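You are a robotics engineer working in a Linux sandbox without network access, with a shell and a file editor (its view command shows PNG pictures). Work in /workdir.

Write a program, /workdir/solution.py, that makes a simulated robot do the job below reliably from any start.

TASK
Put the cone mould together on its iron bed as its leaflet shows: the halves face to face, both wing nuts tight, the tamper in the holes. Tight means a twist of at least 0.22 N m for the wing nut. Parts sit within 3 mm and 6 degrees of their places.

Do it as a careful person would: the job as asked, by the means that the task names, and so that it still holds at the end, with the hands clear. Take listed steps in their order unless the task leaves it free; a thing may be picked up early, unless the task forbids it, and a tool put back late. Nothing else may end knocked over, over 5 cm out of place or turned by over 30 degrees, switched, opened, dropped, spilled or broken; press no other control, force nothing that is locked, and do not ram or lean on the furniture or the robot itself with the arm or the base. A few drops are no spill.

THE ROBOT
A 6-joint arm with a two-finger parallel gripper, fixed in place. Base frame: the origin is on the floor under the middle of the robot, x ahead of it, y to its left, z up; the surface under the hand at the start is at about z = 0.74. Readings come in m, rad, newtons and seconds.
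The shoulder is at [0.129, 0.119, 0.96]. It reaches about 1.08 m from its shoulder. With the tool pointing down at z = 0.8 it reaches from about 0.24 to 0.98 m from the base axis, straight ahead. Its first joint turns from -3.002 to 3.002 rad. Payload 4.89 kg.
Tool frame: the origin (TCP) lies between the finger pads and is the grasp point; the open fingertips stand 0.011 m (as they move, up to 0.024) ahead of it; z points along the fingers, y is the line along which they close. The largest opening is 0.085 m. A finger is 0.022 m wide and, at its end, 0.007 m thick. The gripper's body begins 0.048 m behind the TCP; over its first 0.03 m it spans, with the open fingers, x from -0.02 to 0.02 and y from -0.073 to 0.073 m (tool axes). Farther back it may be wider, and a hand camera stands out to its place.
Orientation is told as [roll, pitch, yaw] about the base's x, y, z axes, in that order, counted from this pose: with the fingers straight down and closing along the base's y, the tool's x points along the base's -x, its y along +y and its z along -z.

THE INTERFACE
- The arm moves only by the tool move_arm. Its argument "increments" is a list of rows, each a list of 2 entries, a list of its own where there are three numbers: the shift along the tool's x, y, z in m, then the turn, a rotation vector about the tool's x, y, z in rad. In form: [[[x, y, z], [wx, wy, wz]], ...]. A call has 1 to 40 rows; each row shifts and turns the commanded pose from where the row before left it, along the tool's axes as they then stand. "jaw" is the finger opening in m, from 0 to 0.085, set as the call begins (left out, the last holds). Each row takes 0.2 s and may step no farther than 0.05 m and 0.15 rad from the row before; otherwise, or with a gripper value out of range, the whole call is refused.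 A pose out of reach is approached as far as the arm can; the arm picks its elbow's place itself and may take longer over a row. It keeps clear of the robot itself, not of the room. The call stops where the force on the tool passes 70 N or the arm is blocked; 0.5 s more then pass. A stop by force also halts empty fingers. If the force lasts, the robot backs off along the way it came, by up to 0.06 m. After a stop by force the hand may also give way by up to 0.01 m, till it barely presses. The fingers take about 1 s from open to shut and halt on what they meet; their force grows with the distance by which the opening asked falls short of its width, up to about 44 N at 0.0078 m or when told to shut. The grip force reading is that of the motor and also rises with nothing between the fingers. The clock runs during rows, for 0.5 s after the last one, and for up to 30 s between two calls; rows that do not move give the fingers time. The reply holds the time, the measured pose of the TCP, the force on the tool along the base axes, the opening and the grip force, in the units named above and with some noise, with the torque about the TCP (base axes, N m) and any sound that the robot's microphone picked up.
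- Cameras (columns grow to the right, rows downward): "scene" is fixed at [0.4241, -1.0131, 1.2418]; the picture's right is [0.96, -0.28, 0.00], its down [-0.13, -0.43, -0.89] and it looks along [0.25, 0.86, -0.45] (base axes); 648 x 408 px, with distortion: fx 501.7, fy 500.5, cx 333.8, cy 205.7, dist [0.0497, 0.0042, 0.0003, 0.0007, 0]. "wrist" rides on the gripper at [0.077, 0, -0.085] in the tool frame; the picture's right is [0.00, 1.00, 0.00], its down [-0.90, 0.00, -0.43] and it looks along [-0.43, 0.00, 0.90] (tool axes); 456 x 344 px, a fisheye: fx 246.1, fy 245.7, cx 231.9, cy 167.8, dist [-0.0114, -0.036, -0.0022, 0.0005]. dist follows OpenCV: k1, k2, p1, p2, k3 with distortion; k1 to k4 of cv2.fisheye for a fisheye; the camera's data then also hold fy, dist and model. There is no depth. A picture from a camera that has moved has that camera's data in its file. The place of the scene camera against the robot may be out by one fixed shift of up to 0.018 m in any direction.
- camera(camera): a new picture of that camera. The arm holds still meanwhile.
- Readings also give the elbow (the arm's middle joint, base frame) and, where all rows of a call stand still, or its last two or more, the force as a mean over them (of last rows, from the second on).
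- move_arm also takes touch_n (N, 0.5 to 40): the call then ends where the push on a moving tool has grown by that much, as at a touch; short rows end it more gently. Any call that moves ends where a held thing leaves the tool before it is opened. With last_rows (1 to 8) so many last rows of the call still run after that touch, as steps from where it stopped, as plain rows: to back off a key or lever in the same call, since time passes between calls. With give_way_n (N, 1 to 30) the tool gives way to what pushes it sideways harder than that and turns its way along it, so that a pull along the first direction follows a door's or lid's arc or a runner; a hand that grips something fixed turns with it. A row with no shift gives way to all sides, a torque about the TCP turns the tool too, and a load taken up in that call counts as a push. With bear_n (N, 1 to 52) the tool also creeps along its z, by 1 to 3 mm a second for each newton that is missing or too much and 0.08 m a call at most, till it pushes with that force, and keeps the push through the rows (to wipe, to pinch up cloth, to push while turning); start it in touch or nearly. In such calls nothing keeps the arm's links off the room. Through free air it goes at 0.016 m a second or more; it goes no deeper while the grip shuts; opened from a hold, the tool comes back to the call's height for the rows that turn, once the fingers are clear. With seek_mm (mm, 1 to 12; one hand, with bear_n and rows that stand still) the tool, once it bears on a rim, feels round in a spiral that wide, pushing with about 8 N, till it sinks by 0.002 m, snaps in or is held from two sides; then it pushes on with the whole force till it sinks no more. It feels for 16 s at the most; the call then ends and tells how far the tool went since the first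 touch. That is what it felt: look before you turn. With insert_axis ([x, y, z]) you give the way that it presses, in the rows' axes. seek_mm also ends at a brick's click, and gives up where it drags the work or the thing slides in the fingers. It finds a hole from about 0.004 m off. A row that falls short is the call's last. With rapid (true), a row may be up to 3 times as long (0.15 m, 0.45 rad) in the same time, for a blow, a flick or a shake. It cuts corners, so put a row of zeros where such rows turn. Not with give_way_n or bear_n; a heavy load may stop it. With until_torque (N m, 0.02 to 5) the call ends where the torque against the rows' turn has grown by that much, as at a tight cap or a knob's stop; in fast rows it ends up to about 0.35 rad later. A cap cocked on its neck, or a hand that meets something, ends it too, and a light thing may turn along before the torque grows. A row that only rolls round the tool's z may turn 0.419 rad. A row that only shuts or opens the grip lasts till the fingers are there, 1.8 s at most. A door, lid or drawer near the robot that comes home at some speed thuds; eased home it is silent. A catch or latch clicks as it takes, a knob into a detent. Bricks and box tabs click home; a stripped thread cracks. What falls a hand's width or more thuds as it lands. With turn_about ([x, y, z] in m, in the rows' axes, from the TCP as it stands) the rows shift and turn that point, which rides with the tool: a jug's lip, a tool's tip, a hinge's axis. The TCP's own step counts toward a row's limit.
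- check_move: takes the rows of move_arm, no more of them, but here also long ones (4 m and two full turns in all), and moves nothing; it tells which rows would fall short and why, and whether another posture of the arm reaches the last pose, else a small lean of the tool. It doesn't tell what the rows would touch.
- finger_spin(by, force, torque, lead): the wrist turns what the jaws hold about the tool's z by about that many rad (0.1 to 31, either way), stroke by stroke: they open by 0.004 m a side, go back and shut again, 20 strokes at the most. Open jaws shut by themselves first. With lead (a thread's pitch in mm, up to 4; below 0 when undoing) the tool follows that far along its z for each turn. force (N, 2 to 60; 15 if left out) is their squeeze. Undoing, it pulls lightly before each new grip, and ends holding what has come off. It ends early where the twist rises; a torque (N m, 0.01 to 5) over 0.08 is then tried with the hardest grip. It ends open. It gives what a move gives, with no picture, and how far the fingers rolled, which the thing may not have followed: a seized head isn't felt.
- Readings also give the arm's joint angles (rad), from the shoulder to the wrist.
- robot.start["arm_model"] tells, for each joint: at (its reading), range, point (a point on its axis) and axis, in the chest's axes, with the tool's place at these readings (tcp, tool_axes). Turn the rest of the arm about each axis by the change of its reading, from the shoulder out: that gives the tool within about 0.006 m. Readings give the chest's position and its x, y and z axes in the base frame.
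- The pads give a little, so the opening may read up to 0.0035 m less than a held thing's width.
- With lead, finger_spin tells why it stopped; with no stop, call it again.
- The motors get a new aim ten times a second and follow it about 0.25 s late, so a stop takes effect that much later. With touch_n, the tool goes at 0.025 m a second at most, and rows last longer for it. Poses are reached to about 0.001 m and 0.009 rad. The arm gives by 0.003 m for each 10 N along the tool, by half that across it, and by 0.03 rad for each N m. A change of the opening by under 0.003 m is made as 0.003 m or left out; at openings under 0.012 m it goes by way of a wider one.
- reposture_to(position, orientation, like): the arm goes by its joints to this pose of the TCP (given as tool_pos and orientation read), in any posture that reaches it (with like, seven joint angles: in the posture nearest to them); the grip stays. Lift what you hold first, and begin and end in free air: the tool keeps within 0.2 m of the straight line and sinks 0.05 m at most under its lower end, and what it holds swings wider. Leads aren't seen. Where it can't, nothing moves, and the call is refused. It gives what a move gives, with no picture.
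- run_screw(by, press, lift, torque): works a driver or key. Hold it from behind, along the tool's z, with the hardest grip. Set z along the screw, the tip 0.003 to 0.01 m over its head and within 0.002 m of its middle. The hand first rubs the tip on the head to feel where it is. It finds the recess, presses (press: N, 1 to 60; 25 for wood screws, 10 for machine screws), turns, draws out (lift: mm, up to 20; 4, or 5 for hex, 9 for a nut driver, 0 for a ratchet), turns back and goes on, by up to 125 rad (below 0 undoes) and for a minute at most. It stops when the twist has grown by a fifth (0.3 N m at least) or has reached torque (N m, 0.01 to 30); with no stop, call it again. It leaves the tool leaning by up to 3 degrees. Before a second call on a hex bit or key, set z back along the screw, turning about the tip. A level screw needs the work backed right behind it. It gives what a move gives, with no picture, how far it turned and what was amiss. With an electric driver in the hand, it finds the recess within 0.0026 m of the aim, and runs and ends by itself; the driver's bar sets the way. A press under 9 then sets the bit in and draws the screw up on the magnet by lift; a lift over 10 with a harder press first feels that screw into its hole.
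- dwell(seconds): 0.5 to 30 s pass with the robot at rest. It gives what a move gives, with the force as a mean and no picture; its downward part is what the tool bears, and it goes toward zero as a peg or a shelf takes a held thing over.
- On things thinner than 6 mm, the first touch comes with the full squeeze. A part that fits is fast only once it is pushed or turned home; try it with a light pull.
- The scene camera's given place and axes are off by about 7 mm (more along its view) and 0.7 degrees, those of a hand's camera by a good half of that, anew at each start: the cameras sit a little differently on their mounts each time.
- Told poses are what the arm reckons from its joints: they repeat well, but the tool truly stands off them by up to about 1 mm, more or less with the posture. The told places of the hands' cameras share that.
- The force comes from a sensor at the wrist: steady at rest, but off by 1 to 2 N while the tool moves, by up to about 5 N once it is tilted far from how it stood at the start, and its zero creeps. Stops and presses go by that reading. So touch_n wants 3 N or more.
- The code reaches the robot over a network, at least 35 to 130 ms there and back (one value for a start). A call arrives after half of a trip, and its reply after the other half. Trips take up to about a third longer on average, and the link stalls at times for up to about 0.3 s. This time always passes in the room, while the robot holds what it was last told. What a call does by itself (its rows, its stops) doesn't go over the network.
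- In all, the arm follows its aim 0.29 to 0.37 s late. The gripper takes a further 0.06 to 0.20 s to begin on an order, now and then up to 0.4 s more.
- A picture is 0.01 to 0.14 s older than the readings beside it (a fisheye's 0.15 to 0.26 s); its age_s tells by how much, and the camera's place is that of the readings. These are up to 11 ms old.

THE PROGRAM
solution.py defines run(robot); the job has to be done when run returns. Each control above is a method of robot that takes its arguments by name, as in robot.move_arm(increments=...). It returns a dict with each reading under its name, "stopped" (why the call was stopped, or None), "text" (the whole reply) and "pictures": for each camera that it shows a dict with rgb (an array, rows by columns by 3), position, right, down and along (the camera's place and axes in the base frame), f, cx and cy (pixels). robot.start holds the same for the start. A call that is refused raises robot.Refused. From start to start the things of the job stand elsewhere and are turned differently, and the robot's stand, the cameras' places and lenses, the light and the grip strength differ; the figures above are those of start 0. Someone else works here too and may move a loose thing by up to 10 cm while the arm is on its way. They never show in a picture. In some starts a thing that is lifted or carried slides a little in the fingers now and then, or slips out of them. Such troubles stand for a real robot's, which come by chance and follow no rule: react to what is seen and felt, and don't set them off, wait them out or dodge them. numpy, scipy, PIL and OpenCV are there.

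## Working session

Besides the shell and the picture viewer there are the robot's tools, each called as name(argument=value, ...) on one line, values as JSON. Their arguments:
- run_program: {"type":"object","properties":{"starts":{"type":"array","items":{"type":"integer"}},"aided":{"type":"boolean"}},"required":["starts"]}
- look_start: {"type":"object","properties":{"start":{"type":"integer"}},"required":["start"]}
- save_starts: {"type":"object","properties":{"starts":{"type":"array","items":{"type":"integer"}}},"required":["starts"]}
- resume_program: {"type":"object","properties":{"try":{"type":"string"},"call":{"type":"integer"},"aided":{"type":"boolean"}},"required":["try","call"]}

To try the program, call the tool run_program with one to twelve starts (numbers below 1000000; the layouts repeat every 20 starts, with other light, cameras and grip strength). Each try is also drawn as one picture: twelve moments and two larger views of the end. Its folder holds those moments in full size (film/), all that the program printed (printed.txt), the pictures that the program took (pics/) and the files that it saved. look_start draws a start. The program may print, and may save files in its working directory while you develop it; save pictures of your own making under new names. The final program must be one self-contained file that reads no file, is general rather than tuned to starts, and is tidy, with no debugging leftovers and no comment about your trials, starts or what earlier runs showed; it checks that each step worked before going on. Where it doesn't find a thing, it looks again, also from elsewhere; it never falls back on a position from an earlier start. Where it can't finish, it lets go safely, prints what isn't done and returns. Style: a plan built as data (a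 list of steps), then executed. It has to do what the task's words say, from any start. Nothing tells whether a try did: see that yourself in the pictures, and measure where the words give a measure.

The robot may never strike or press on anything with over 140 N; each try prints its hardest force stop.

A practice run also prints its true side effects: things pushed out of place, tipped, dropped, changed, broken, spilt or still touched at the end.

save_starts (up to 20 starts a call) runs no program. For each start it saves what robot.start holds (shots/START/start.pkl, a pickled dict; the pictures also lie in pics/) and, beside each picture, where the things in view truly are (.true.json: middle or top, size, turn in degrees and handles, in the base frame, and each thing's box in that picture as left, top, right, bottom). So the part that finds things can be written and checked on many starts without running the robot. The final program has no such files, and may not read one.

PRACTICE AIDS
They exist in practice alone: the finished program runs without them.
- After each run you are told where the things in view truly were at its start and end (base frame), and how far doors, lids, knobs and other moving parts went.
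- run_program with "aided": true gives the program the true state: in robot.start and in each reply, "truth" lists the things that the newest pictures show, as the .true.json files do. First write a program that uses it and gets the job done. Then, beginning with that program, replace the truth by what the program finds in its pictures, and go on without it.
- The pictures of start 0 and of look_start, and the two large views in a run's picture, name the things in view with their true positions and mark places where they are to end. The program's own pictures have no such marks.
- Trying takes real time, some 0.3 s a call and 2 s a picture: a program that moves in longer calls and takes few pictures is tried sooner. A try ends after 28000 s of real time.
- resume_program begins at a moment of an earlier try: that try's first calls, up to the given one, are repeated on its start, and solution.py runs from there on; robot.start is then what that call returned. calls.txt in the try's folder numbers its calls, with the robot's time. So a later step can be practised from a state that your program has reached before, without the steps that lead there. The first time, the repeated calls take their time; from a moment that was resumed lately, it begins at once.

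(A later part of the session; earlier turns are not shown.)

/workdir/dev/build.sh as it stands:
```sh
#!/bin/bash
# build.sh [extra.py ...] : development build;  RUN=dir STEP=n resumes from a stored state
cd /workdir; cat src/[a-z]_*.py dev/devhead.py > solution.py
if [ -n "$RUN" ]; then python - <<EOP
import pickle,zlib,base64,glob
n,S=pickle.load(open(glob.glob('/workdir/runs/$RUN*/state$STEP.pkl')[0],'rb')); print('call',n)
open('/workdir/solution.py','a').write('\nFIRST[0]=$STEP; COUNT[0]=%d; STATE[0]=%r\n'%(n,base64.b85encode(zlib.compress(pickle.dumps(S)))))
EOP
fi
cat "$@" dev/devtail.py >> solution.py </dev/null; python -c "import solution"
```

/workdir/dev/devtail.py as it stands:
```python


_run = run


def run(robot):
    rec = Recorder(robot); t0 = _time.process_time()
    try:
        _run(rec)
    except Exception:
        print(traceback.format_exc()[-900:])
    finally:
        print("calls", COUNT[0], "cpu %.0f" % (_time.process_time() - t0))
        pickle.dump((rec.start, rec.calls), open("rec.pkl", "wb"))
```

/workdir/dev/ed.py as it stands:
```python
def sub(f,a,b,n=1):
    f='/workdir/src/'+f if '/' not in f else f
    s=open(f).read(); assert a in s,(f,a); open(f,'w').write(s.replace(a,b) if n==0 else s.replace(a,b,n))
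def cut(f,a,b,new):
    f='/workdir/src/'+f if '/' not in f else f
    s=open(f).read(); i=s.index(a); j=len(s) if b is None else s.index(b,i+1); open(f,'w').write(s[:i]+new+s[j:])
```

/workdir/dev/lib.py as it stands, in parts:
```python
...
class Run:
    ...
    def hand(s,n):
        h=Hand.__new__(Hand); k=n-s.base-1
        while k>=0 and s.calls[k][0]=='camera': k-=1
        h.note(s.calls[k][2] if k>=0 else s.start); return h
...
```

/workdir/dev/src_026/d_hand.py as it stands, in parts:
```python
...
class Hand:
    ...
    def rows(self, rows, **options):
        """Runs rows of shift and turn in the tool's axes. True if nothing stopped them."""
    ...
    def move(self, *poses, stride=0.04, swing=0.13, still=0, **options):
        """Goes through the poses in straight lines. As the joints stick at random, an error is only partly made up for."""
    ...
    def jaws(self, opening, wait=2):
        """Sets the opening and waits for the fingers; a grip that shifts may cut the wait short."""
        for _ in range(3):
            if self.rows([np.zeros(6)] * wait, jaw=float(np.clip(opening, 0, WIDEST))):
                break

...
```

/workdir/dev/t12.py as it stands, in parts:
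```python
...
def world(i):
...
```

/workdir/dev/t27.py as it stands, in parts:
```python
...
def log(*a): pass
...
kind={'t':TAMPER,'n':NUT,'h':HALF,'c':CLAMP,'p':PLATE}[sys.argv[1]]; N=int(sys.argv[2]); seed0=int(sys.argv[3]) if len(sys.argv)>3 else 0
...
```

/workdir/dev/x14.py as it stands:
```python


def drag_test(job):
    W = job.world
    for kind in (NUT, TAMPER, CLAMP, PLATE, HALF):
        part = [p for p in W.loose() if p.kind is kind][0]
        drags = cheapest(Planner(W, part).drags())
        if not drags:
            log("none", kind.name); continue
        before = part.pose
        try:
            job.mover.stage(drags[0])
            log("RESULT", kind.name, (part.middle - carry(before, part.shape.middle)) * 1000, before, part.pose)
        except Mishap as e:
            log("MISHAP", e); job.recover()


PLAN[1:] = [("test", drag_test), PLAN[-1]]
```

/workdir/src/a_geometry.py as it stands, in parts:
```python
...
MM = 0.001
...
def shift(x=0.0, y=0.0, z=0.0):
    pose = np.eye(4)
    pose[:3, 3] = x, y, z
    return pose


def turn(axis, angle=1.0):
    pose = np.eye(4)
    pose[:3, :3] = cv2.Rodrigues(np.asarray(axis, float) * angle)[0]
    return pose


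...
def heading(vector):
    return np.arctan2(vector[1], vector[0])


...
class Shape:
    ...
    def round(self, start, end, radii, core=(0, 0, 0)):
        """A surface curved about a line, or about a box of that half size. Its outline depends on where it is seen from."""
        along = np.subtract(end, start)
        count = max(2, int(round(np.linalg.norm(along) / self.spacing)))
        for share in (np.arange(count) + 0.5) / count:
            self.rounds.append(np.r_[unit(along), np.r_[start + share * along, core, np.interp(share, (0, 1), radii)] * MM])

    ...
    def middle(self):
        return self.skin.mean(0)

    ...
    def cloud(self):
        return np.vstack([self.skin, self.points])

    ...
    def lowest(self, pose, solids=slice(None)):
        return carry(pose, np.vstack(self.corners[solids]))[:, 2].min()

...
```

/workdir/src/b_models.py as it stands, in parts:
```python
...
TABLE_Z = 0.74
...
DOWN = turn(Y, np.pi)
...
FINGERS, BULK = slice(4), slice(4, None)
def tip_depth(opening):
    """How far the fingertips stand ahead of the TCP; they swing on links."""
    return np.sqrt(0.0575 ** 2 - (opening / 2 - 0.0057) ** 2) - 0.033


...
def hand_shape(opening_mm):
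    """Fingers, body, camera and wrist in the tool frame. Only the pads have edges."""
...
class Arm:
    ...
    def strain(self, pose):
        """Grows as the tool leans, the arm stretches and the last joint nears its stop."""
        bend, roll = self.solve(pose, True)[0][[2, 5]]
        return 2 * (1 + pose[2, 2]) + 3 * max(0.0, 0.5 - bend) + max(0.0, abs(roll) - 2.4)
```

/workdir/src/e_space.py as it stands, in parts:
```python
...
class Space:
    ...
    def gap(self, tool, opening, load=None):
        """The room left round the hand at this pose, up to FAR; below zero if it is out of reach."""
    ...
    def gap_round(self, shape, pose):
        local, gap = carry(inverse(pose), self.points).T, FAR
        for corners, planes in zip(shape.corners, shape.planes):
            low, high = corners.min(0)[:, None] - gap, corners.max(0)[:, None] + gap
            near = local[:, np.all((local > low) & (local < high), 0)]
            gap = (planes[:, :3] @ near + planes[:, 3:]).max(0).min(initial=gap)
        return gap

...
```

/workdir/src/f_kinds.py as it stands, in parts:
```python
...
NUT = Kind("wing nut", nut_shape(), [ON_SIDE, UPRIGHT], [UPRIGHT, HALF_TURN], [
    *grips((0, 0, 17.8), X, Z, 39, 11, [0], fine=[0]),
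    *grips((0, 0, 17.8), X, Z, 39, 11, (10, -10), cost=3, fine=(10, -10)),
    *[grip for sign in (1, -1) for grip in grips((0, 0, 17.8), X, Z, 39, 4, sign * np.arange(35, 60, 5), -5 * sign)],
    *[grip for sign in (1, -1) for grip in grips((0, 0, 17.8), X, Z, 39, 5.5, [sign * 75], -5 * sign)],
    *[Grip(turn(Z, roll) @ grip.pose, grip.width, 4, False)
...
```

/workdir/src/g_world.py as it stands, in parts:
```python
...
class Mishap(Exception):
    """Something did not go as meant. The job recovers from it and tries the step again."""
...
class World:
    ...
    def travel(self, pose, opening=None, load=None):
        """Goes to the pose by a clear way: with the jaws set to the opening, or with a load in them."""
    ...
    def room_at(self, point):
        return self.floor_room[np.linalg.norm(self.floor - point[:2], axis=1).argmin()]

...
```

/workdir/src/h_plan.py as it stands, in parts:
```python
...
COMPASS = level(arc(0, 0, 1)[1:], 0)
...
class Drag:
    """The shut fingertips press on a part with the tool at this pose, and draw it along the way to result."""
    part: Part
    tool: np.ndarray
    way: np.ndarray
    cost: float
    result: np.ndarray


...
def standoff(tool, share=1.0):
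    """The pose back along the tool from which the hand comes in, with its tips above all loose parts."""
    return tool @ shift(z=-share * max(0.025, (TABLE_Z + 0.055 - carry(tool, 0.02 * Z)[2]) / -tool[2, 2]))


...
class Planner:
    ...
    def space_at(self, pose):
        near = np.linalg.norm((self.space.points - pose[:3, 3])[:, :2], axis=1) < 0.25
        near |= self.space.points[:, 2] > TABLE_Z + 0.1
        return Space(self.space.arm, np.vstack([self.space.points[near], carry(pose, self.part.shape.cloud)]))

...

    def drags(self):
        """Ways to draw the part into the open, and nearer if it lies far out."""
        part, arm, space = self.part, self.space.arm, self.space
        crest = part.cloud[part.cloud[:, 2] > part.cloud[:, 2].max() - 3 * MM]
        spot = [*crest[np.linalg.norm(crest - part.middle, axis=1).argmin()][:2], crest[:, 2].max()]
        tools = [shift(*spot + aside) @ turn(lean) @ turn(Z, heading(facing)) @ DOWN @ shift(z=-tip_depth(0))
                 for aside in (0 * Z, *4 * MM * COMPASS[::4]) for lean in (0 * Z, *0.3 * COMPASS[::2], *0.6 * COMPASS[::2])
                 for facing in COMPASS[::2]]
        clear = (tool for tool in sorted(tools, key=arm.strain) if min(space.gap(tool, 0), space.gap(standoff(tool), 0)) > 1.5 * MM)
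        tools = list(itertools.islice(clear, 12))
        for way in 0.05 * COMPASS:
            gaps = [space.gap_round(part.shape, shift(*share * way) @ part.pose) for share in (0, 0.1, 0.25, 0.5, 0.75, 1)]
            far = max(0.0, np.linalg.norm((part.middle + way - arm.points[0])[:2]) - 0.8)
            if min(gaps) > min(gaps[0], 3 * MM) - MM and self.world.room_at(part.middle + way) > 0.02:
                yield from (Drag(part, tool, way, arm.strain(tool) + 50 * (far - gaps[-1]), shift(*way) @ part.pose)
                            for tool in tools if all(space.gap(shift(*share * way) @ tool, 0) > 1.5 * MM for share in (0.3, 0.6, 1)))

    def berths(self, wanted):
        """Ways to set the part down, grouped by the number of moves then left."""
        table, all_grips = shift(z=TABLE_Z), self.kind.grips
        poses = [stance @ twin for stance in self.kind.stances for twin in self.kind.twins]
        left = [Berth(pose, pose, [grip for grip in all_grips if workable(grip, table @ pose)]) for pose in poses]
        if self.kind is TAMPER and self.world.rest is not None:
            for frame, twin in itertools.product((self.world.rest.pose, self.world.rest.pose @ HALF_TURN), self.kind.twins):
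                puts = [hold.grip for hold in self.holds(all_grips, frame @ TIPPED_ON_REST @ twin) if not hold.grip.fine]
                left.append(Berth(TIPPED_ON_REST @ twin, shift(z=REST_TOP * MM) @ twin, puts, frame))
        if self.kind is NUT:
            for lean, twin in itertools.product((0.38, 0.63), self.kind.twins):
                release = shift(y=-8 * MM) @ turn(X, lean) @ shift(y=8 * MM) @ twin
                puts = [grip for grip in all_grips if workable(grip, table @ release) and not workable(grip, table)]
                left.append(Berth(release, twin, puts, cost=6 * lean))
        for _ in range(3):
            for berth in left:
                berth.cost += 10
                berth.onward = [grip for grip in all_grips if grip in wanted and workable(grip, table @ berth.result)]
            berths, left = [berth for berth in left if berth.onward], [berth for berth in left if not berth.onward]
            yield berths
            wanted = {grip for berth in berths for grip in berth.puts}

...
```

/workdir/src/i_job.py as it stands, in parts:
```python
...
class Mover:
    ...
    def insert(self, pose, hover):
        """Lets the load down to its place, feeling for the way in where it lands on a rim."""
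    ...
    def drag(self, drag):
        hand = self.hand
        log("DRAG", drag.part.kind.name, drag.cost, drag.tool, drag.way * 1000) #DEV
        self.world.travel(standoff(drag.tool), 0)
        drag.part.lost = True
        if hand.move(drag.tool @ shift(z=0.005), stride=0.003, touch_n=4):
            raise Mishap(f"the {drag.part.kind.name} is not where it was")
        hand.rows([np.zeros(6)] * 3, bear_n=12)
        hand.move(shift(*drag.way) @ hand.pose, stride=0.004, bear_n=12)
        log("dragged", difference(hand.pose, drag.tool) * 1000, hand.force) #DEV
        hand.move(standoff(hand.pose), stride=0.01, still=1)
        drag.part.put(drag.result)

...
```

```bash
cd /workdir; ls runs | tail -8; cat runs/027*/log.txt | cut -c1-220 | head -30; cat dev/t20.py; cat dev/t19.py; cat dev/show.sh
```

```text
025_start4
026_start402
026_start403
026_start405
026_start406
026_start407
026_start408
027_start406
25 == 1 test t 40.70
25 DRAG wing nut -1.50 (174.0 670.7 782.2|-180.0 0.0 -157.5) [-35.36 35.36 0.00]
29 dragged [-32.89 34.09 -17.70 -2.93 -3.38 -1.70] [3.80 -5.70 12.20]
36 examine wing nut 0.56 0.92 True (181.3 679.1 747.8|90.0 -18.9 -60.0) [33.01 -32.44 -1.86 -264.23 -177.30 4.43]
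36 RESULT wing nut [-2.34 2.91 -2.05] (183.6 676.2 749.7|88.8 -0.7 -60.0) (181.3 679.1 747.8|90.0 -18.9 -60.0)
36 DRAG pin tamper 6.85 (391.2 905.7 780.7|167.7 12.1 -158.8) [19.13 -46.19 0.00]
40 dragged [19.58 -40.90 3.86 16.06 -1.82 1.26] [-3.00 8.20 16.20]
47 examine pin tamper 0.65 0.87 True (414.6 868.9 749.0|90.0 0.0 -70.2) [1.86 0.75 0.40 -0.00 0.00 -6.63]
47 RESULT pin tamper [21.00 -45.45 0.40] (393.6 914.3 748.6|90.0 0.0 -69.8) (414.6 868.9 749.0|90.0 0.0 -70.2)
47 DRAG end clamp -1.25 (369.5 628.7 798.2|-180.0 0.0 -157.5) [-35.36 35.36 0.00]
51 dragged [-32.98 35.04 0.08 -2.15 -5.23 5.29] [3.30 -4.30 12.50]
58 examine end clamp 0.77 0.96 True (349.1 668.8 740.0|0.0 -0.0 13.4) [2.15 -0.34 -0.00 0.00 0.00 -1.73]
58 RESULT end clamp [-33.21 35.04 -0.00] (382.3 633.8 740.0|0.0 -0.0 13.5) (349.1 668.8 740.0|0.0 -0.0 13.4)
58 DRAG filling plate -1.50 (345.4 508.7 773.9|-180.0 0.0 -157.5) [-35.36 35.36 0.00]
62 dragged [-34.45 34.10 0.38 -0.33 -4.46 -3.70] [2.60 -1.90 11.20]
69 examine filling plate 0.83 0.98 True (312.8 544.0 740.0|0.0 0.0 -42.6) [1.42 -1.64 -0.00 0.00 0.00 0.11]
69 RESULT filling plate [-33.93 33.71 -0.00] (346.8 510.2 740.0|0.0 -0.0 -42.6) (312.8 544.0 740.0|0.0 0.0 -42.6)
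69 DRAG mould half -1.05 (223.4 697.8 810.2|-180.0 0.0 -157.5) [-46.19 19.13 0.00]
73 dragged [-43.05 18.94 -0.12 -1.16 -10.23 3.28] [5.60 -2.60 12.30]
80 examine mould half 0.84 0.91 True (189.5 729.6 740.0|-0.0 -0.0 139.4) [3.41 -0.75 -0.00 0.00 -0.00 -0.96]
80 RESULT mould half [-42.79 18.39 -0.00] (232.3 711.2 740.0|-0.0 0.0 139.4) (189.5 729.6 740.0|-0.0 -0.0 139.4)
80 == 2 take the hand away t 172.60
import sys,pickle,glob,numpy as np
d=glob.glob('/workdir/runs/'+sys.argv[1]+'*')[0]
start,calls=pickle.load(open(d+'/rec.pkl','rb'))
a,b=int(sys.argv[2]),int(sys.argv[3])
for i in range(a-1,min(b,len(calls))):
    n,args,r=calls[i]
    if n=='camera': print(i+1,'camera'); continue
    inc=args.get('increments',[])
    o={k:(round(v,4) if isinstance(v,float) else v) for k,v in args.items() if k!='increments'}
    print(i+1,n,len(inc),'roll %.3f'%sum(x[1][2] for x in inc),o,'| t %.1f q6 %.3f w %.1f g %.0f tz %.2f z %.1f'%(r['time'],r['joint angles'][-1],r['width']*1000,r['grasp_force'],r['wrist_torque'][2],r['tool_pos'][2]*1000),(r.get('stopped') or '')[:int(sys.argv[4]) if len(sys.argv)>4 else 150])
from lib import *
import pickle
# t19.py RUN call,call,... [zoom] : crops of the pictures at these calls round the TCP
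start,calls=pickle.load(open(glob.glob('/workdir/runs/%s*/rec.pkl'%sys.argv[1])[0],'rb'))
base=int(open(glob.glob('/workdir/runs/%s*/log.txt'%sys.argv[1])[0]).readline().split()[0])
ims=[]; want=sys.argv[2]; z=float(sys.argv[3]) if len(sys.argv)>3 else 1
want=[n for part in want.split(',') for n in (range(int(part.split('-')[0]),int(part.split('-')[-1])+1))]
for n in want:
    name,args,r=calls[n-base-1]
    if name=='camera':
        im=cv2.imdecode(list(r['pictures'].values())[0]['rgb'],-1)
        ims.append(label(crop(im,(232,200 if z>1 else 172),400/z,340/z,z),n))
grid(ims,min(4,len(ims)) if len(ims)!=6 else 3,'/workdir/v/a.png')
#!/bin/bash
# show.sh RUNPREFIX [grep pattern] : short view of a log
for d in /workdir/runs/$1*; do echo "#### $d"; sed 's/stopped in row[^;]*;.*/S/; s/stopped in row.*/S/' $d/log.txt | grep -E "${2:-.}" | cut -c1-${3:-190}; done
```

```bash
cd /workdir; cat dev/ed.py; cat dev/t27.py; cat dev/t13.py dev/par.sh
```

```text
def sub(f,a,b,n=1):
    f='/workdir/src/'+f if '/' not in f else f
    s=open(f).read(); assert a in s,(f,a); open(f,'w').write(s.replace(a,b) if n==0 else s.replace(a,b,n))
def cut(f,a,b,new):
    f='/workdir/src/'+f if '/' not in f else f
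    s=open(f).read(); i=s.index(a); j=len(s) if b is None else s.index(b,i+1); open(f,'w').write(s[:i]+new+s[j:])
# planner stress test: a part lands anywhere near the bed
from lib import *
import time
def log(*a): pass
import lib; lib.log=log
kind={'t':TAMPER,'n':NUT,'h':HALF,'c':CLAMP,'p':PLATE}[sys.argv[1]]; N=int(sys.argv[2]); seed0=int(sys.argv[3]) if len(sys.argv)>3 else 0
step,place={'t':(13,IN_HOLES),'n':(11,RIGHT_NUT),'h':(3,NEAR_HALF),'c':(7,LEFT_CLAMP),'p':(9,ON_STUDS)}[sys.argv[1]]
runs=[Run(n) for n in ['024_start1','024_start4','026_start402','026_start403','026_start405','026_start406','026_start407','026_start408']]
for R in runs: R.calls=None
def case(seed):
    rnd=np.random.default_rng(seed); R=runs[seed%len(runs)]; W=R.job(step).world
    part=[p for p in W.loose() if p.kind is kind][0]; sp=W.space(part); tree=cKDTree(W.floor)
    stances=kind.stances+[s for s in kind.propped if kind is NUT]
    if kind is NUT: stances.append(kind.shape.standing(turn(X,np.radians(120.5))))
    if kind is HALF: stances=stances[:4]
    while True:
        k=rnd.integers(len(stances)); T=turn(Z,rnd.uniform(0,6.3))@stances[k]@kind.twins[rnd.integers(len(kind.twins))]
        p=carry(W.bed.pose,[rnd.uniform(-.24,.19),rnd.uniform(-.2,.1),0]); T=shift(*(p-carry(T,kind.shape.middle))[:2],TABLE_Z)@T
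        g=sp.gap_round(kind.shape,T); c=carry(T,kind.shape.cloud)
        if 0<g<(0.012 if seed%2 else 1) and W.floor_room[tree.query(c[:,:2])[1]].min()>0 and W.at_hand(p) and np.linalg.norm((p-W.hand.arm.points[0])[:2])<1.0 and all(b.shape.distance(carry(inverse(b.pose),c)).min()>0 for b in W.bodies(part)): break
    part.put(T); return W,part,k,g
if __name__=='__main__':
  bad=0;ms=[]
  for seed in range(seed0,seed0+N):
    W,part,k,g=case(seed); T0=inverse(W.bed.pose)@part.pose; t=time.process_time()
    for p in W.loose(part):
        if p.kind is kind: p.kind=Kind(p.kind.name,p.shape,p.kind.stances,p.kind.twins,p.kind.grips)
    places=[W.bed.pose@(place.pose if place.entry is None else place.entry)@turn(Z,y) for y in (np.arange(6)*np.pi/6 if kind is NUT else (0,))]
    trail=[]
    try:
        for _ in range(7):
            m=next_move(W,[part],places,place.hover); trail.append(('' if m.part is part else 'o')+('D' if isinstance(m,Drag) else 's' if m.take.reach is not m.take.grip.pose else '')+'%.0f'%m.cost)
            if m.result is None: break
            m.part.put(m.result)
        else: raise Mishap('loop')
        ms.append(len(trail))
        if len(sys.argv)>4: print(seed,k,trail)
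    except Mishap as e:
        bad+=1; print('FAIL',seed,'stance',k,'gap %.1f'%(g*1000),show(T0),'reach %.2f'%np.linalg.norm((part.middle-W.hand.arm.points[0])[:2]),trail,e,'%.0fs'%(time.process_time()-t),flush=True)
  print(kind.name,'bad',bad,'of',N,'moves',np.bincount(ms))
from t12 import *
def tilt(h): return np.degrees(np.arccos(-(h.pose@h.reach)[2,2]))
def sim(i):
    W,S=world(i); bed=W.bed.pose; txt='%2d'%i; t0=time.time()
    if carry(inverse(bed),W.hand.arm.points[0])[1]>0: bed=bed@HALF_TURN
    def do(m,kind):
        nonlocal txt; p=m.part; n=p.kind.name.split()[-1][0]
        txt+=' %s%s%s(%.0f>%.0f c%.0f)'%(n.upper() if m.result is None else n,'' if p.kind is kind else '!','' if m.take.reach is m.take.grip.pose else '~',tilt(m.take),tilt(m.give),m.take.cost+m.give.cost)
        p.put(m.give.pose if m.result is None else m.result); p.seated=m.result is None
    for _ in range(4):
        p=W.parts[5]
        if any(h.grip.fine for h in Planner(W,p).takes()): break
        try: do(next_move(W,[p]),p.kind)
        except Mishap as e: txt+=' STUCK '+p.kind.name; break
    for p in W.parts[6:]:
        if BED.distance(carry(inverse(bed),p.cloud)).min()<.03:
            try: do(next_move(W,[p]),p.kind)
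            except Mishap as e: txt+=' STUCK '+p.kind.name
    txt+=' |'
    steps=[(HALF,[shift(0,0,.014)],.009),(HALF,[HALF_TURN@shift(0,.019,.020)],.009),(CLAMP,[shift(.088,0,.02)],.066),(CLAMP,[HALF_TURN@shift(.088,0,.02)],.066),(PLATE,[shift(z=.06)],.026),
      (NUT,[shift(.088,0,.078)@turn(Z,a) for a in (0,.8,1.57,2.4)],.01),(NUT,[shift(-.088,0,.078)@turn(Z,a) for a in (0,.8,1.57,2.4)],.01),(TAMPER,[shift(z=.07)],.04)]
    for k,(kind,pl,hov) in enumerate(steps):
        pl=[bed@p for p in pl]
        for _ in range(5):
            try: m=next_move(W,[p for p in W.loose() if p.kind is kind],pl,hov)
            except Mishap as e: txt+=' STUCK '+kind.name; break
            do(m,kind)
            if m.part.seated:
                if k==1: m.part.put(bed@HALF_TURN@shift(z=.014))
                break
    print(txt.replace('(0>0 c1)','').replace('45>45 c2','45'),'t%.0f'%(time.time()-t0),flush=True)
if __name__=='__main__':
    for i in map(int,sys.argv[1].split(',')): sim(i)
export OPENBLAS_NUM_THREADS=1; cd /workdir/dev
(python $1 ${2:-0,2,4,6,8,10,12,14,16,18} > /tmp/a0 2>&1 & python $1 ${3:-1,3,5,7,9,11,13,15,17,19} > /tmp/a1 2>&1; wait); sort -n -s /tmp/a0 /tmp/a1
```

```bash
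cd /workdir; export OPENBLAS_NUM_THREADS=1; cat > /tmp/e.py <<'EOF'
import sys; sys.path.insert(0,'/workdir/dev')
from ed import *
sub('h_plan.py','''    """The shut fingertips press on a part with the tool at this pose, and draw it along the way to result."""
    part: Part
    tool: np.ndarray
    way: np.ndarray''','''    """The tool draws a part along the way to result: pressing on it with shut jaws, or pinching it with open ones."""
    part: Part
    tool: np.ndarray
    opening: float
    way: np.ndarray''')
cut('h_plan.py','    def drags(self):','    def berths(self','''    def drags(self):
        """Ways to draw the part into the open, and nearer if it lies far out. A nut would roll from under the fingertips."""
        part, arm, space = self.part, self.space.arm, self.space
        crest = part.cloud[part.cloud[:, 2] > part.cloud[:, 2].max() - 3 * MM]
        spot, opening, start = [*crest[np.linalg.norm(crest - part.middle, axis=1).argmin()][:2], crest[:, 2].max()], 0, space
        if self.kind is NUT:
            spot, opening, start = [*part.middle[:2], TABLE_Z + 2 * MM], 0.05, self.space_at(part.pose)
        tools = [shift(*spot + aside) @ turn(lean) @ turn(Z, heading(facing)) @ DOWN @ shift(z=-tip_depth(opening / 3))
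                 for aside in (0 * Z, *4 * MM * COMPASS[::2]) for lean in (0 * Z, *0.3 * COMPASS[::2], *0.6 * COMPASS[::2])
                 for facing in COMPASS]
        tools = [shift(z=max(0.0, TABLE_Z + MM - hand_shape(round(opening / 3 / MM)).lowest(tool, FINGERS))) @ tool for tool in tools]
        clear = (tool for tool in sorted(tools, key=arm.strain) if hand_shape(round(opening / 3 / MM)).lowest(tool, FINGERS) < spot[2] + 3 * MM
                 and all(start.gap(standoff(tool, share), opening) > 1.5 * MM for share in (0, 1)))
        tools = list(itertools.islice(clear, 12))
        for way in 0.05 * COMPASS:
            gaps = [space.gap_round(part.shape, shift(*share * way) @ part.pose) for share in (0, 0.1, 0.25, 0.5, 0.75, 1)]
            far = max(0.0, np.linalg.norm((part.middle + way - arm.points[0])[:2]) - 0.8)
            if min(gaps) > min(gaps[0], 3 * MM) - MM and self.world.room_at(part.middle + way) > 0.02:
                yield from (Drag(part, tool, opening, way, arm.strain(tool) + 50 * (far - gaps[-1]), shift(*way) @ part.pose) for tool in tools
                            if all(space.gap(shift(*share * way) @ tool, opening) > 1.5 * MM for share in (0.3, 0.6, 1)))

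''')
cut('i_job.py','        self.world.travel(standoff(drag.tool), 0)','        log("dragged"','''        self.world.travel(standoff(drag.tool), drag.opening)
        drag.part.lost = True
        if drag.opening:
            if not hand.move(drag.tool, stride=0.005, touch_n=7):
                raise Mishap(f"the fingers met something beside the {drag.part.kind.name}")
            hand.jaws(0)
            hand.move(shift(z=MM) @ drag.tool, shift(*drag.way + MM * Z) @ drag.tool, stride=0.004, touch_n=15)
            hand.jaws(drag.opening)
        else:
            if hand.move(drag.tool @ shift(z=0.005), stride=0.003, touch_n=4):
                raise Mishap(f"the {drag.part.kind.name} is not where it was")
            hand.rows([np.zeros(6)] * 3, bear_n=12)
            hand.move(shift(*drag.way) @ hand.pose, stride=0.004, bear_n=12)
''')
EOF
python /tmp/e.py; bash dev/build.sh; cd dev; head -20 lib.py; (timeout 550 python t27.py n 40 0 > /tmp/n0 2>&1 & timeout 550 python t27.py n 40 40 > /tmp/n1 2>&1; wait); cat /tmp/n0 /tmp/n1
```

```text
import sys,glob,os; sys.path.insert(0,'/workdir/dev')
os.environ['OPENBLAS_NUM_THREADS']='1'
from mont import *
import cam,warnings; warnings.filterwarnings('ignore')
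for f in sorted(glob.glob('/workdir/src/[a-z]_*.py'))+['/workdir/dev/devhead.py']: exec(compile(open(f).read(),f,'exec'))
LOUD=True
np.set_printoptions(precision=3,suppress=True,linewidth=170)
def show(T): return f"{(T[:3,3]*1000).round(1)} {np.degrees(Rotation.from_matrix(T[:3,:3]).as_euler('xyz')).round(1)}"
def label(im,t): im=np.ascontiguousarray(im); cv2.putText(im,str(t),(4,16),0,.55,(255,255,0),1,cv2.LINE_AA); return im
import pickle,re
class Run:
    def __init__(s,name):
        s.dir=glob.glob('/workdir/runs/%s*'%name)[0]; s.start,s.calls=pickle.load(open(s.dir+'/rec.pkl','rb'))
        s.log=[l.rstrip() for l in open(s.dir+'/log.txt') if l[0].isdigit()]; s.base=int(s.log[0].split()[0])
        s.states={int(re.findall(r'state(\d+)',f)[0]):pickle.load(open(f,'rb')) for f in glob.glob(s.dir+'/state*.pkl')}
        s.mount=s.states[max(s.states)][1]['mount']
    def hand(s,n):
        h=Hand.__new__(Hand); k=n-s.base-1
        while k>=0 and s.calls[k][0]=='camera': k-=1
        h.note(s.calls[k][2] if k>=0 else s.start); return h
FAIL 65 stance 1 gap 4.9 [-78.8  57.   -0. ] [-0.  0. 44.] reach 0.98 [] no grip reaches the part 11s
```

```bash
cd /workdir; export OPENBLAS_NUM_THREADS=1; sed -i 's/for kind in (NUT, TAMPER, CLAMP, PLATE, HALF):/for kind in (NUT, NUT, CLAMP):/' dev/x14.py; RUN=026_start406 STEP=1 bash dev/build.sh dev/x14.py
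```

```text
call 25
```

resume_program(try="026_start406", call=25)

```text
start 406: the program ran to its end; ended at 136 s after 36 calls; force stops 0; side effects: none; picture: runs/028_start406/film.png
truly, at the start (base frame, m): mould half middle [0.226, 0.706, 0.763], turned 139.0 degrees; end clamp middle [0.552, 0.571, 0.757], turned -45.0 degrees; mould half middle [0.188, 0.829, 0.763], turned 61.0 degrees; end clamp middle [0.366, 0.631, 0.757], turned 14.0 degrees; filling plate middle [0.346, 0.511, 0.745], turned -42.0 degrees; pin tamper middle [0.4, 0.917, 0.749], turned 110.0 degrees; wing nut middle [0.173, 0.671, 0.748], turned -60.0 degrees; wing nut middle [0.464, 0.567, 0.748], turned -170.0 degrees
truly, at the end (base frame, m): mould half middle [0.226, 0.706, 0.763], turned 139.0 degrees; end clamp middle [0.552, 0.571, 0.757], turned -45.0 degrees; mould half middle [0.188, 0.829, 0.763], turned 61.0 degrees; end clamp middle [0.333, 0.666, 0.757], turned 14.0 degrees; filling plate middle [0.346, 0.511, 0.745], turned -42.0 degrees; pin tamper middle [0.4, 0.917, 0.749], turned 110.0 degrees; wing nut middle [0.154, 0.717, 0.751], turned -13.0 degrees; wing nut middle [0.464, 0.567, 0.748], turned -170.0 degrees; mould leaflet middle [0.638, 0.933, 0.873], turned -41.0 degrees
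The mould is put together.
calls 61 cpu 17
```

```bash
cd /workdir; cat runs/028*/log.txt | cut -c1-220; python dev/t20.py 028 1 12 80
```

```text
25 == 1 test t 40.70
25 DRAG wing nut -1.50 (175.9 671.7 766.4|-180.0 0.0 -157.5) [-35.36 35.36 0.00]
30 dragged [-35.73 35.97 0.26 3.54 -0.70 0.30] [-0.20 0.20 0.20]
37 examine wing nut 0.55 0.96 True (145.6 715.2 747.8|90.0 -18.9 -60.8) [-2.63 3.74 -1.86 -265.44 -175.49 -9.17]
37 RESULT wing nut [-38.04 39.19 -2.05] (183.6 676.2 749.7|88.8 -0.7 -60.0) (145.6 715.2 747.8|90.0 -18.9 -60.8)
37 DRAG wing nut -1.50 (137.9 710.9 766.4|-180.0 0.0 -157.5) [-19.13 46.19 0.00]
42 dragged [0.72 2.08 3.96 -3.08 -5.61 3.29] [-0.80 0.10 0.30]
49 examine wing nut 0.53 0.95 False (154.7 716.2 740.4|0.8 -1.7 166.6) [28.19 -45.20 -7.39 1426.31 1385.10 -1977.21]
49 RESULT wing nut [17.07 5.39 1.47] (145.6 715.2 747.8|90.0 -18.9 -60.8) (154.7 716.2 740.4|0.8 -1.7 166.6)
49 DRAG end clamp -1.25 (369.5 628.7 798.2|-180.0 0.0 -157.5) [-35.36 35.36 0.00]
53 dragged [-33.78 35.34 0.28 -0.69 -3.54 3.30] [1.80 -3.70 12.60]
60 examine end clamp 0.77 0.95 True (348.7 669.3 740.0|0.0 -0.0 13.4) [1.80 0.20 0.00 0.00 -0.00 -1.60]
60 RESULT end clamp [-33.56 35.57 0.00] (382.3 633.8 740.0|0.0 -0.0 13.5) (348.7 669.3 740.0|0.0 -0.0 13.4)
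60 == 2 take the hand away t 126.90
1 move_arm 16 roll -0.345 {'jaw': 0.05} | t 47.0 q6 0.808 w 50.5 g 0 tz -0.03 z 815.1 
2 move_arm 10 roll 0.000 {'touch_n': 7} | t 49.8 q6 0.808 w 50.5 g 0 tz -0.01 z 766.1 
3 move_arm 2 roll 0.000 {'jaw': 0.0} | t 51.3 q6 0.808 w 38.7 g 25 tz -0.01 z 766.1 
4 move_arm 14 roll 0.000 {'touch_n': 15} | t 54.9 q6 0.876 w 38.7 g 25 tz -0.04 z 766.8 
5 move_arm 2 roll 0.000 {'jaw': 0.05} | t 56.5 q6 0.876 w 50.5 g 0 tz -0.03 z 766.7 
6 move_arm 6 roll -0.000 {} | t 58.5 q6 0.876 w 50.5 g 0 tz -0.04 z 815.1 
7 move_arm 3 roll 0.036 {'jaw': 0.085} | t 59.9 q6 0.908 w 85.3 g 0 tz -0.03 z 820.9 
8 camera
9 move_arm 12 roll -1.100 {'jaw': 0.085} | t 63.3 q6 -0.187 w 85.3 g 0 tz -0.03 z 820.8 
10 camera
11 move_arm 12 roll -1.100 {'jaw': 0.085} | t 66.7 q6 -1.281 w 85.3 g 0 tz -0.02 z 821.3 
12 camera
```

```bash
cd /workdir; export OPENBLAS_NUM_THREADS=1; bash dev/build.sh; rm -rf dev/src_029; cp -r src dev/src_029; tail -5 solution.py; df -h /workdir | tail -1; du -sh runs
```

```text
    except Exception:
        print(traceback.format_exc()[-900:])
    finally:
        print("calls", COUNT[0], "cpu %.0f" % (_time.process_time() - t0))
        pickle.dump((rec.start, rec.calls), open("rec.pkl", "wb"))
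/dev/vda        252G  2.7G   79G   4% /
1.2G	runs
```

run_program(starts=[420,429,430,431,432,433,434,435,436,437,438,439])

```text
start 420: the program ran to its end; ended at 1189 s after 463 calls; force stops 0; side effects: none; picture: runs/029_start420/film.png
truly, at the start (base frame, m): mould half middle [0.864, -0.247, 0.763], turned -113.0 degrees; end clamp middle [0.668, -0.332, 0.757], turned 66.0 degrees; mould half middle [0.68, -0.062, 0.763], turned 178.0 degrees; end clamp middle [0.865, -0.431, 0.757], turned -178.0 degrees; filling plate middle [0.571, -0.45, 0.745], turned -81.0 degrees; pin tamper middle [0.571, -0.141, 0.749], turned 88.0 degrees; wing nut middle [0.724, -0.508, 0.748], turned -52.0 degrees; wing nut middle [0.677, -0.409, 0.748], turned 125.0 degrees
truly, at the end (base frame, m): mould half middle [0.767, -0.34, 0.777], turned 90.0 degrees; end clamp middle [0.775, -0.413, 0.777], turned -90.0 degrees; end clamp middle [0.775, -0.268, 0.777], turned 90.0 degrees; filling plate middle [0.776, -0.34, 0.805], turned -90.0 degrees; pin tamper middle [0.775, -0.34, 0.802], turned -90.0 degrees; wing nut middle [0.775, -0.428, 0.821], turned -100.0 degrees; wing nut middle [0.775, -0.252, 0.821], turned -28.0 degrees
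While trying to screw on the first wing nut: the arm stopped on its way (stopped in row 1: the held thing left the tool; the commanded pose is now the measured one).
The mould is put together.
calls 463 cpu 173

start 429: the program ran to its end; ended at 1326 s after 485 calls; force stops 0; side effects: none; picture: runs/029_start429/film.png
truly, at the start (base frame, m): mould half middle [0.119, 0.738, 0.763], turned 163.0 degrees; end clamp middle [0.413, 0.588, 0.757], turned -81.0 degrees; mould half middle [0.276, 0.739, 0.763], turned -124.0 degrees; end clamp middle [0.4, 0.878, 0.757], turned -61.0 degrees; filling plate middle [0.317, 0.581, 0.745], turned -44.0 degrees; pin tamper middle [0.235, 0.811, 0.749], turned -122.0 degrees; wing nut middle [0.574, 0.681, 0.748], turned -124.0 degrees; wing nut middle [0.333, 0.47, 0.748], turned 135.0 degrees; cork middle [0.049, 0.827, 0.75], turned -45.0 degrees
truly, at the end (base frame, m): mould half middle [0.429, 0.725, 0.777], turned 135.0 degrees; end clamp middle [0.486, 0.68, 0.777], turned -44.0 degrees; end clamp middle [0.383, 0.784, 0.777], turned 135.0 degrees; filling plate middle [0.435, 0.731, 0.805], turned -45.0 degrees; pin tamper middle [0.435, 0.731, 0.802], turned 135.0 degrees; wing nut middle [0.373, 0.794, 0.821], turned -13.0 degrees; wing nut middle [0.497, 0.67, 0.821], turned 6.0 degrees; cork middle [0.049, 0.827, 0.75], turned -45.0 degrees
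While trying to screw on the second wing nut: the wing nut does not lie where it was left.
The mould is put together.
calls 485 cpu 156

start 430: the program ran to its end; ended at 1154 s after 474 calls; force stops 0; side effects: none; picture: runs/029_start430/film.png
truly, at the start (base frame, m): mould half middle [0.185, 0.617, 0.763], turned -3.0 degrees; end clamp middle [0.475, 0.437, 0.757], turned 5.0 degrees; mould half middle [0.283, 0.452, 0.763], turned -39.0 degrees; end clamp middle [0.505, 0.73, 0.757], turned 0.0 degrees; filling plate middle [0.346, 0.46, 0.745], turned -45.0 degrees; pin tamper middle [0.368, 0.655, 0.757], turned -45.0 degrees; wing nut middle [0.452, 0.54, 0.748], turned -23.0 degrees; wing nut middle [0.59, 0.639, 0.748], turned -19.0 degrees
truly, at the end (base frame, m): end clamp middle [0.383, 0.713, 0.777], turned 135.0 degrees; mould half middle [0.429, 0.655, 0.777], turned 135.0 degrees; end clamp middle [0.486, 0.61, 0.777], turned -45.0 degrees; filling plate middle [0.435, 0.661, 0.805], turned -45.0 degrees; pin tamper middle [0.435, 0.661, 0.802], turned 135.0 degrees; wing nut middle [0.373, 0.723, 0.821], turned -69.0 degrees; wing nut middle [0.497, 0.599, 0.821], turned 124.0 degrees
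The mould is put together.
calls 474 cpu 157

start 431: the program ran to its end; ended at 1237 s after 498 calls; force stops 0; side effects: none; picture: runs/029_start431/film.png
truly, at the start (base frame, m): mould half middle [0.163, 0.756, 0.763], turned 93.0 degrees; end clamp middle [0.473, 0.6, 0.757], turned -88.0 degrees; mould half middle [0.078, 0.569, 0.763], turned 163.0 degrees; end clamp middle [0.351, 0.62, 0.757], turned -9.0 degrees; filling plate middle [0.379, 0.497, 0.745], turned 8.0 degrees; pin tamper middle [0.19, 0.568, 0.749], turned 137.0 degrees; wing nut middle [0.399, 0.81, 0.748], turned 148.0 degrees; wing nut middle [0.434, 0.689, 0.748], turned 63.0 degrees
truly, at the end (base frame, m): mould half middle [0.29, 0.717, 0.777], turned -180.0 degrees; end clamp middle [0.363, 0.725, 0.777], turned 0.0 degrees; end clamp middle [0.218, 0.725, 0.777], turned 180.0 degrees; filling plate middle [0.29, 0.725, 0.805], turned 180.0 degrees; pin tamper middle [0.289, 0.725, 0.802], turned 0.0 degrees; wing nut middle [0.378, 0.725, 0.821], turned 106.0 degrees; wing nut middle [0.202, 0.725, 0.821], turned 3.0 degrees
While trying to screw on the second wing nut: something lies where the wing nut was to be set down.
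The mould is put together.
calls 498 cpu 135

start 432: the program ran to its end; ended at 1147 s after 437 calls; force stops 0; side effects: none; picture: runs/029_start432/film.png
truly, at the start (base frame, m): mould half middle [0.366, 0.739, 0.763], turned 138.0 degrees; end clamp middle [0.579, 0.52, 0.757], turned 68.0 degrees; mould half middle [0.297, 0.696, 0.763], turned 127.0 degrees; end clamp middle [0.685, 0.576, 0.757], turned -120.0 degrees; filling plate middle [0.453, 0.465, 0.745], turned 124.0 degrees; pin tamper middle [0.461, 0.824, 0.753], turned 2.0 degrees; wing nut middle [0.44, 0.613, 0.748], turned -43.0 degrees; wing nut middle [0.292, 0.605, 0.748], turned -61.0 degrees
truly, at the end (base frame, m): mould half middle [0.535, 0.69, 0.777], turned 135.0 degrees; end clamp middle [0.49, 0.748, 0.777], turned 135.0 degrees; end clamp middle [0.592, 0.645, 0.777], turned -45.0 degrees; filling plate middle [0.54, 0.697, 0.805], turned -45.0 degrees; pin tamper middle [0.541, 0.696, 0.802], turned 135.0 degrees; wing nut middle [0.479, 0.759, 0.821], turned -164.0 degrees; wing nut middle [0.603, 0.634, 0.821], turned -48.0 degrees
The mould is put together.
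calls 437 cpu 162

start 433: the program ran to its end; ended at 1175 s after 455 calls; force stops 0; side effects: none; picture: runs/029_start433/film.png
truly, at the start (base frame, m): mould half middle [0.318, 0.508, 0.763], turned 86.0 degrees; end clamp middle [0.783, 0.699, 0.757], turned 90.0 degrees; mould half middle [0.49, 0.493, 0.763], turned -85.0 degrees; end clamp middle [0.695, 0.707, 0.757], turned 145.0 degrees; filling plate middle [0.698, 0.391, 0.745], turned 3.0 degrees; pin tamper middle [0.678, 0.511, 0.749], turned -101.0 degrees; wing nut middle [0.461, 0.749, 0.748], turned 53.0 degrees; wing nut middle [0.774, 0.499, 0.748], turned -5.0 degrees
truly, at the end (base frame, m): end clamp middle [0.663, 0.625, 0.777], turned 0.0 degrees; mould half middle [0.59, 0.617, 0.777], turned 180.0 degrees; end clamp middle [0.518, 0.625, 0.777], turned -180.0 degrees; filling plate middle [0.591, 0.625, 0.805], turned 0.0 degrees; pin tamper middle [0.591, 0.625, 0.802], turned 0.0 degrees; wing nut middle [0.678, 0.625, 0.821], turned 48.0 degrees; wing nut middle [0.502, 0.625, 0.821], turned 173.0 degrees
The mould is put together.
calls 455 cpu 169

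start 434: the program ran to its end; ended at 1066 s after 448 calls; force stops 0; side effects: none; picture: runs/029_start434/film.png
truly, at the start (base frame, m): mould half middle [0.145, 0.747, 0.763], turned 53.0 degrees; end clamp middle [0.577, 0.733, 0.757], turned -131.0 degrees; mould half middle [0.33, 0.678, 0.763], turned 154.0 degrees; end clamp middle [0.592, 0.587, 0.757], turned 61.0 degrees; filling plate middle [0.427, 0.515, 0.745], turned -13.0 degrees; pin tamper middle [0.287, 0.817, 0.768], turned -25.0 degrees; wing nut middle [0.455, 0.793, 0.748], turned -122.0 degrees; wing nut middle [0.417, 0.676, 0.748], turned -59.0 degrees; cork middle [0.085, 0.792, 0.75], turned -45.0 degrees; cork middle [0.042, 0.834, 0.75], turned -45.0 degrees; cork middle [0.0, 0.877, 0.75], turned -45.0 degrees
truly, at the end (base frame, m): end clamp middle [0.522, 0.645, 0.777], turned -44.0 degrees; mould half middle [0.464, 0.69, 0.777], turned 135.0 degrees; end clamp middle [0.419, 0.748, 0.777], turned 135.0 degrees; filling plate middle [0.469, 0.697, 0.805], turned 135.0 degrees; pin tamper middle [0.47, 0.697, 0.802], turned 135.0 degrees; wing nut middle [0.532, 0.634, 0.821], turned -163.0 degrees; wing nut middle [0.408, 0.759, 0.821], turned 87.0 degrees; cork middle [0.085, 0.792, 0.75], turned -45.0 degrees; cork middle [0.042, 0.834, 0.75], turned -45.0 degrees; cork middle [0.0, 0.877, 0.75], turned -45.0 degrees
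The mould is put together.
calls 448 cpu 123

start 435: the program ran to its end; ended at 1242 s after 459 calls; force stops 0; side effects: none; picture: runs/029_start435/film.png
truly, at the start (base frame, m): mould half middle [0.139, 0.525, 0.763], turned 119.0 degrees; end clamp middle [0.379, 0.63, 0.757], turned 61.0 degrees; mould half middle [0.375, 0.814, 0.763], turned 8.0 degrees; end clamp middle [0.46, 0.704, 0.757], turned -6.0 degrees; filling plate middle [0.384, 0.516, 0.745], turned 9.0 degrees; pin tamper middle [0.158, 0.614, 0.749], turned -177.0 degrees; wing nut middle [0.052, 0.838, 0.748], turned -5.0 degrees; wing nut middle [0.237, 0.832, 0.748], turned 142.0 degrees
truly, at the end (base frame, m): mould half middle [0.29, 0.716, 0.777], turned -180.0 degrees; end clamp middle [0.217, 0.725, 0.777], turned 180.0 degrees; end clamp middle [0.363, 0.725, 0.777], turned 0.0 degrees; filling plate middle [0.29, 0.725, 0.805], turned 0.0 degrees; pin tamper middle [0.29, 0.725, 0.802], turned 0.0 degrees; wing nut middle [0.202, 0.725, 0.821], turned -23.0 degrees; wing nut middle [0.378, 0.725, 0.821], turned 58.0 degrees
While trying to screw on the second wing nut: the wing nut is not where it was.
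The mould is put together.
calls 459 cpu 139

start 436: the program ran to its end; ended at 1205 s after 477 calls; force stops 0; side effects: none; picture: runs/029_start436/film.png
truly, at the start (base frame, m): mould half middle [0.277, 0.621, 0.763], turned -174.0 degrees; end clamp middle [0.484, 0.489, 0.757], turned 34.0 degrees; mould half middle [0.6, 0.683, 0.763], turned 121.0 degrees; end clamp middle [0.659, 0.499, 0.757], turned -73.0 degrees; filling plate middle [0.385, 0.449, 0.745], turned 123.0 degrees; pin tamper middle [0.389, 0.835, 0.749], turned 49.0 degrees; wing nut middle [0.424, 0.612, 0.748], turned -164.0 degrees; wing nut middle [0.457, 0.726, 0.748], turned 89.0 degrees
truly, at the end (base frame, m): end clamp middle [0.593, 0.575, 0.777], turned -45.0 degrees; mould half middle [0.535, 0.62, 0.777], turned 135.0 degrees; end clamp middle [0.489, 0.677, 0.777], turned 135.0 degrees; filling plate middle [0.54, 0.626, 0.805], turned 135.0 degrees; pin tamper middle [0.541, 0.626, 0.802], turned 135.0 degrees; wing nut middle [0.478, 0.688, 0.821], turned -107.0 degrees; wing nut middle [0.603, 0.564, 0.821], turned 13.0 degrees
While trying to lay the nuts and the tamper ready: the wing nut is not between the pads as it should be.
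The mould is put together.
calls 477 cpu 145

start 437: the program ran to its end; ended at 1166 s after 476 calls; force stops 0; side effects: none; picture: runs/029_start437/film.png
truly, at the start (base frame, m): mould half middle [0.761, 0.378, 0.763], turned 92.0 degrees; end clamp middle [0.816, 0.008, 0.757], turned -154.0 degrees; mould half middle [0.863, 0.29, 0.763], turned -2.0 degrees; end clamp middle [0.807, 0.22, 0.757], turned 154.0 degrees; filling plate middle [0.715, 0.099, 0.745], turned -84.0 degrees; pin tamper middle [1.013, 0.12, 0.749], turned -87.0 degrees; wing nut middle [0.857, 0.105, 0.748], turned 68.0 degrees; wing nut middle [0.938, -0.025, 0.748], turned -70.0 degrees; cork middle [0.72, 0.5, 0.75], turned -90.0 degrees
truly, at the end (base frame, m): end clamp middle [0.925, 0.087, 0.777], turned -90.0 degrees; mould half middle [0.917, 0.159, 0.777], turned 90.0 degrees; end clamp middle [0.925, 0.233, 0.777], turned 90.0 degrees; filling plate middle [0.925, 0.159, 0.805], turned -90.0 degrees; pin tamper middle [0.925, 0.16, 0.802], turned -90.0 degrees; wing nut middle [0.925, 0.248, 0.821], turned 177.0 degrees; wing nut middle [0.925, 0.072, 0.821], turned -146.0 degrees; cork middle [0.72, 0.5, 0.75], turned -90.0 degrees
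While trying to put on the first end clamp: the end clamp is not where it was.
The mould is put together.
calls 476 cpu 135

start 438: the program ran to its end; ended at 1183 s after 490 calls; force stops 0; side effects: none; picture: runs/029_start438/film.png
truly, at the start (base frame, m): mould half middle [0.299, 0.706, 0.763], turned 55.0 degrees; end clamp middle [0.566, 0.509, 0.757], turned 97.0 degrees; mould half middle [0.494, 0.819, 0.763], turned 38.0 degrees; end clamp middle [0.71, 0.602, 0.757], turned 141.0 degrees; filling plate middle [0.441, 0.496, 0.745], turned -54.0 degrees; pin tamper middle [0.356, 0.844, 0.749], turned -174.0 degrees; wing nut middle [0.236, 0.775, 0.748], turned 172.0 degrees; wing nut middle [0.428, 0.687, 0.748], turned 57.0 degrees
truly, at the end (base frame, m): end clamp middle [0.592, 0.645, 0.777], turned -45.0 degrees; mould half middle [0.535, 0.69, 0.777], turned 135.0 degrees; end clamp middle [0.49, 0.747, 0.777], turned 135.0 degrees; filling plate middle [0.541, 0.696, 0.805], turned 135.0 degrees; pin tamper middle [0.541, 0.696, 0.802], turned 135.0 degrees; wing nut middle [0.479, 0.759, 0.82], turned -171.0 degrees; wing nut middle [0.603, 0.634, 0.821], turned -15.0 degrees
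While trying to screw on the second wing nut: the wing nut is not between the pads as it should be.
While trying to tighten both wing nuts: the wing nut is not on its stud as it should be.
The mould is put together.
calls 490 cpu 146

start 439: the program ran to its end; ended at 3131 s after 1010 calls; force stops 0; side effects: none; picture: runs/029_start439/film.png
truly, at the start (base frame, m): mould half middle [0.395, 0.606, 0.763], turned 168.0 degrees; end clamp middle [0.57, 0.622, 0.757], turned 17.0 degrees; mould half middle [0.198, 0.696, 0.763], turned -105.0 degrees; end clamp middle [0.574, 0.745, 0.757], turned -114.0 degrees; filling plate middle [0.337, 0.52, 0.745], turned -57.0 degrees; pin tamper middle [0.321, 0.955, 0.749], turned -1.0 degrees; wing nut middle [0.26, 0.774, 0.748], turned -84.0 degrees; wing nut middle [0.493, 0.784, 0.748], turned -17.0 degrees
truly, at the end (base frame, m): mould half middle [0.429, 0.726, 0.777], turned 135.0 degrees; end clamp middle [0.486, 0.68, 0.777], turned -45.0 degrees; mould half middle [0.44, 0.737, 0.777], turned -45.0 degrees; end clamp middle [0.383, 0.784, 0.777], turned 135.0 degrees; filling plate middle [0.434, 0.732, 0.805], turned 135.0 degrees; pin tamper middle [0.321, 0.955, 0.749], turned -1.0 degrees; wing nut middle [0.497, 0.67, 0.821], turned -2.0 degrees; wing nut middle [0.372, 0.794, 0.82], turned 121.0 degrees
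While trying to stand the tamper in the holes: the part was not found.
While trying to stand the tamper in the holes: the part was not found.
While trying to stand the tamper in the holes: the part was not found.
While trying to stand the tamper in the holes: the part was not found.
While trying to stand the tamper in the holes: the part was not found.
While trying to stand the tamper in the holes: the part was not found.
While trying to stand the tamper in the holes: the part was not found.
While trying to stand the tamper in the holes: the part was not found.
While trying to stand the tamper in the holes: the part was not found.
While trying to stand the tamper in the holes: the part was not found.
While trying to stand the tamper in the holes: the part was not found.
While trying to stand the tamper in the holes: the part was not found.
Not done: stand the tamper in the holes; take the hand away.
calls 1010 cpu 1192
```

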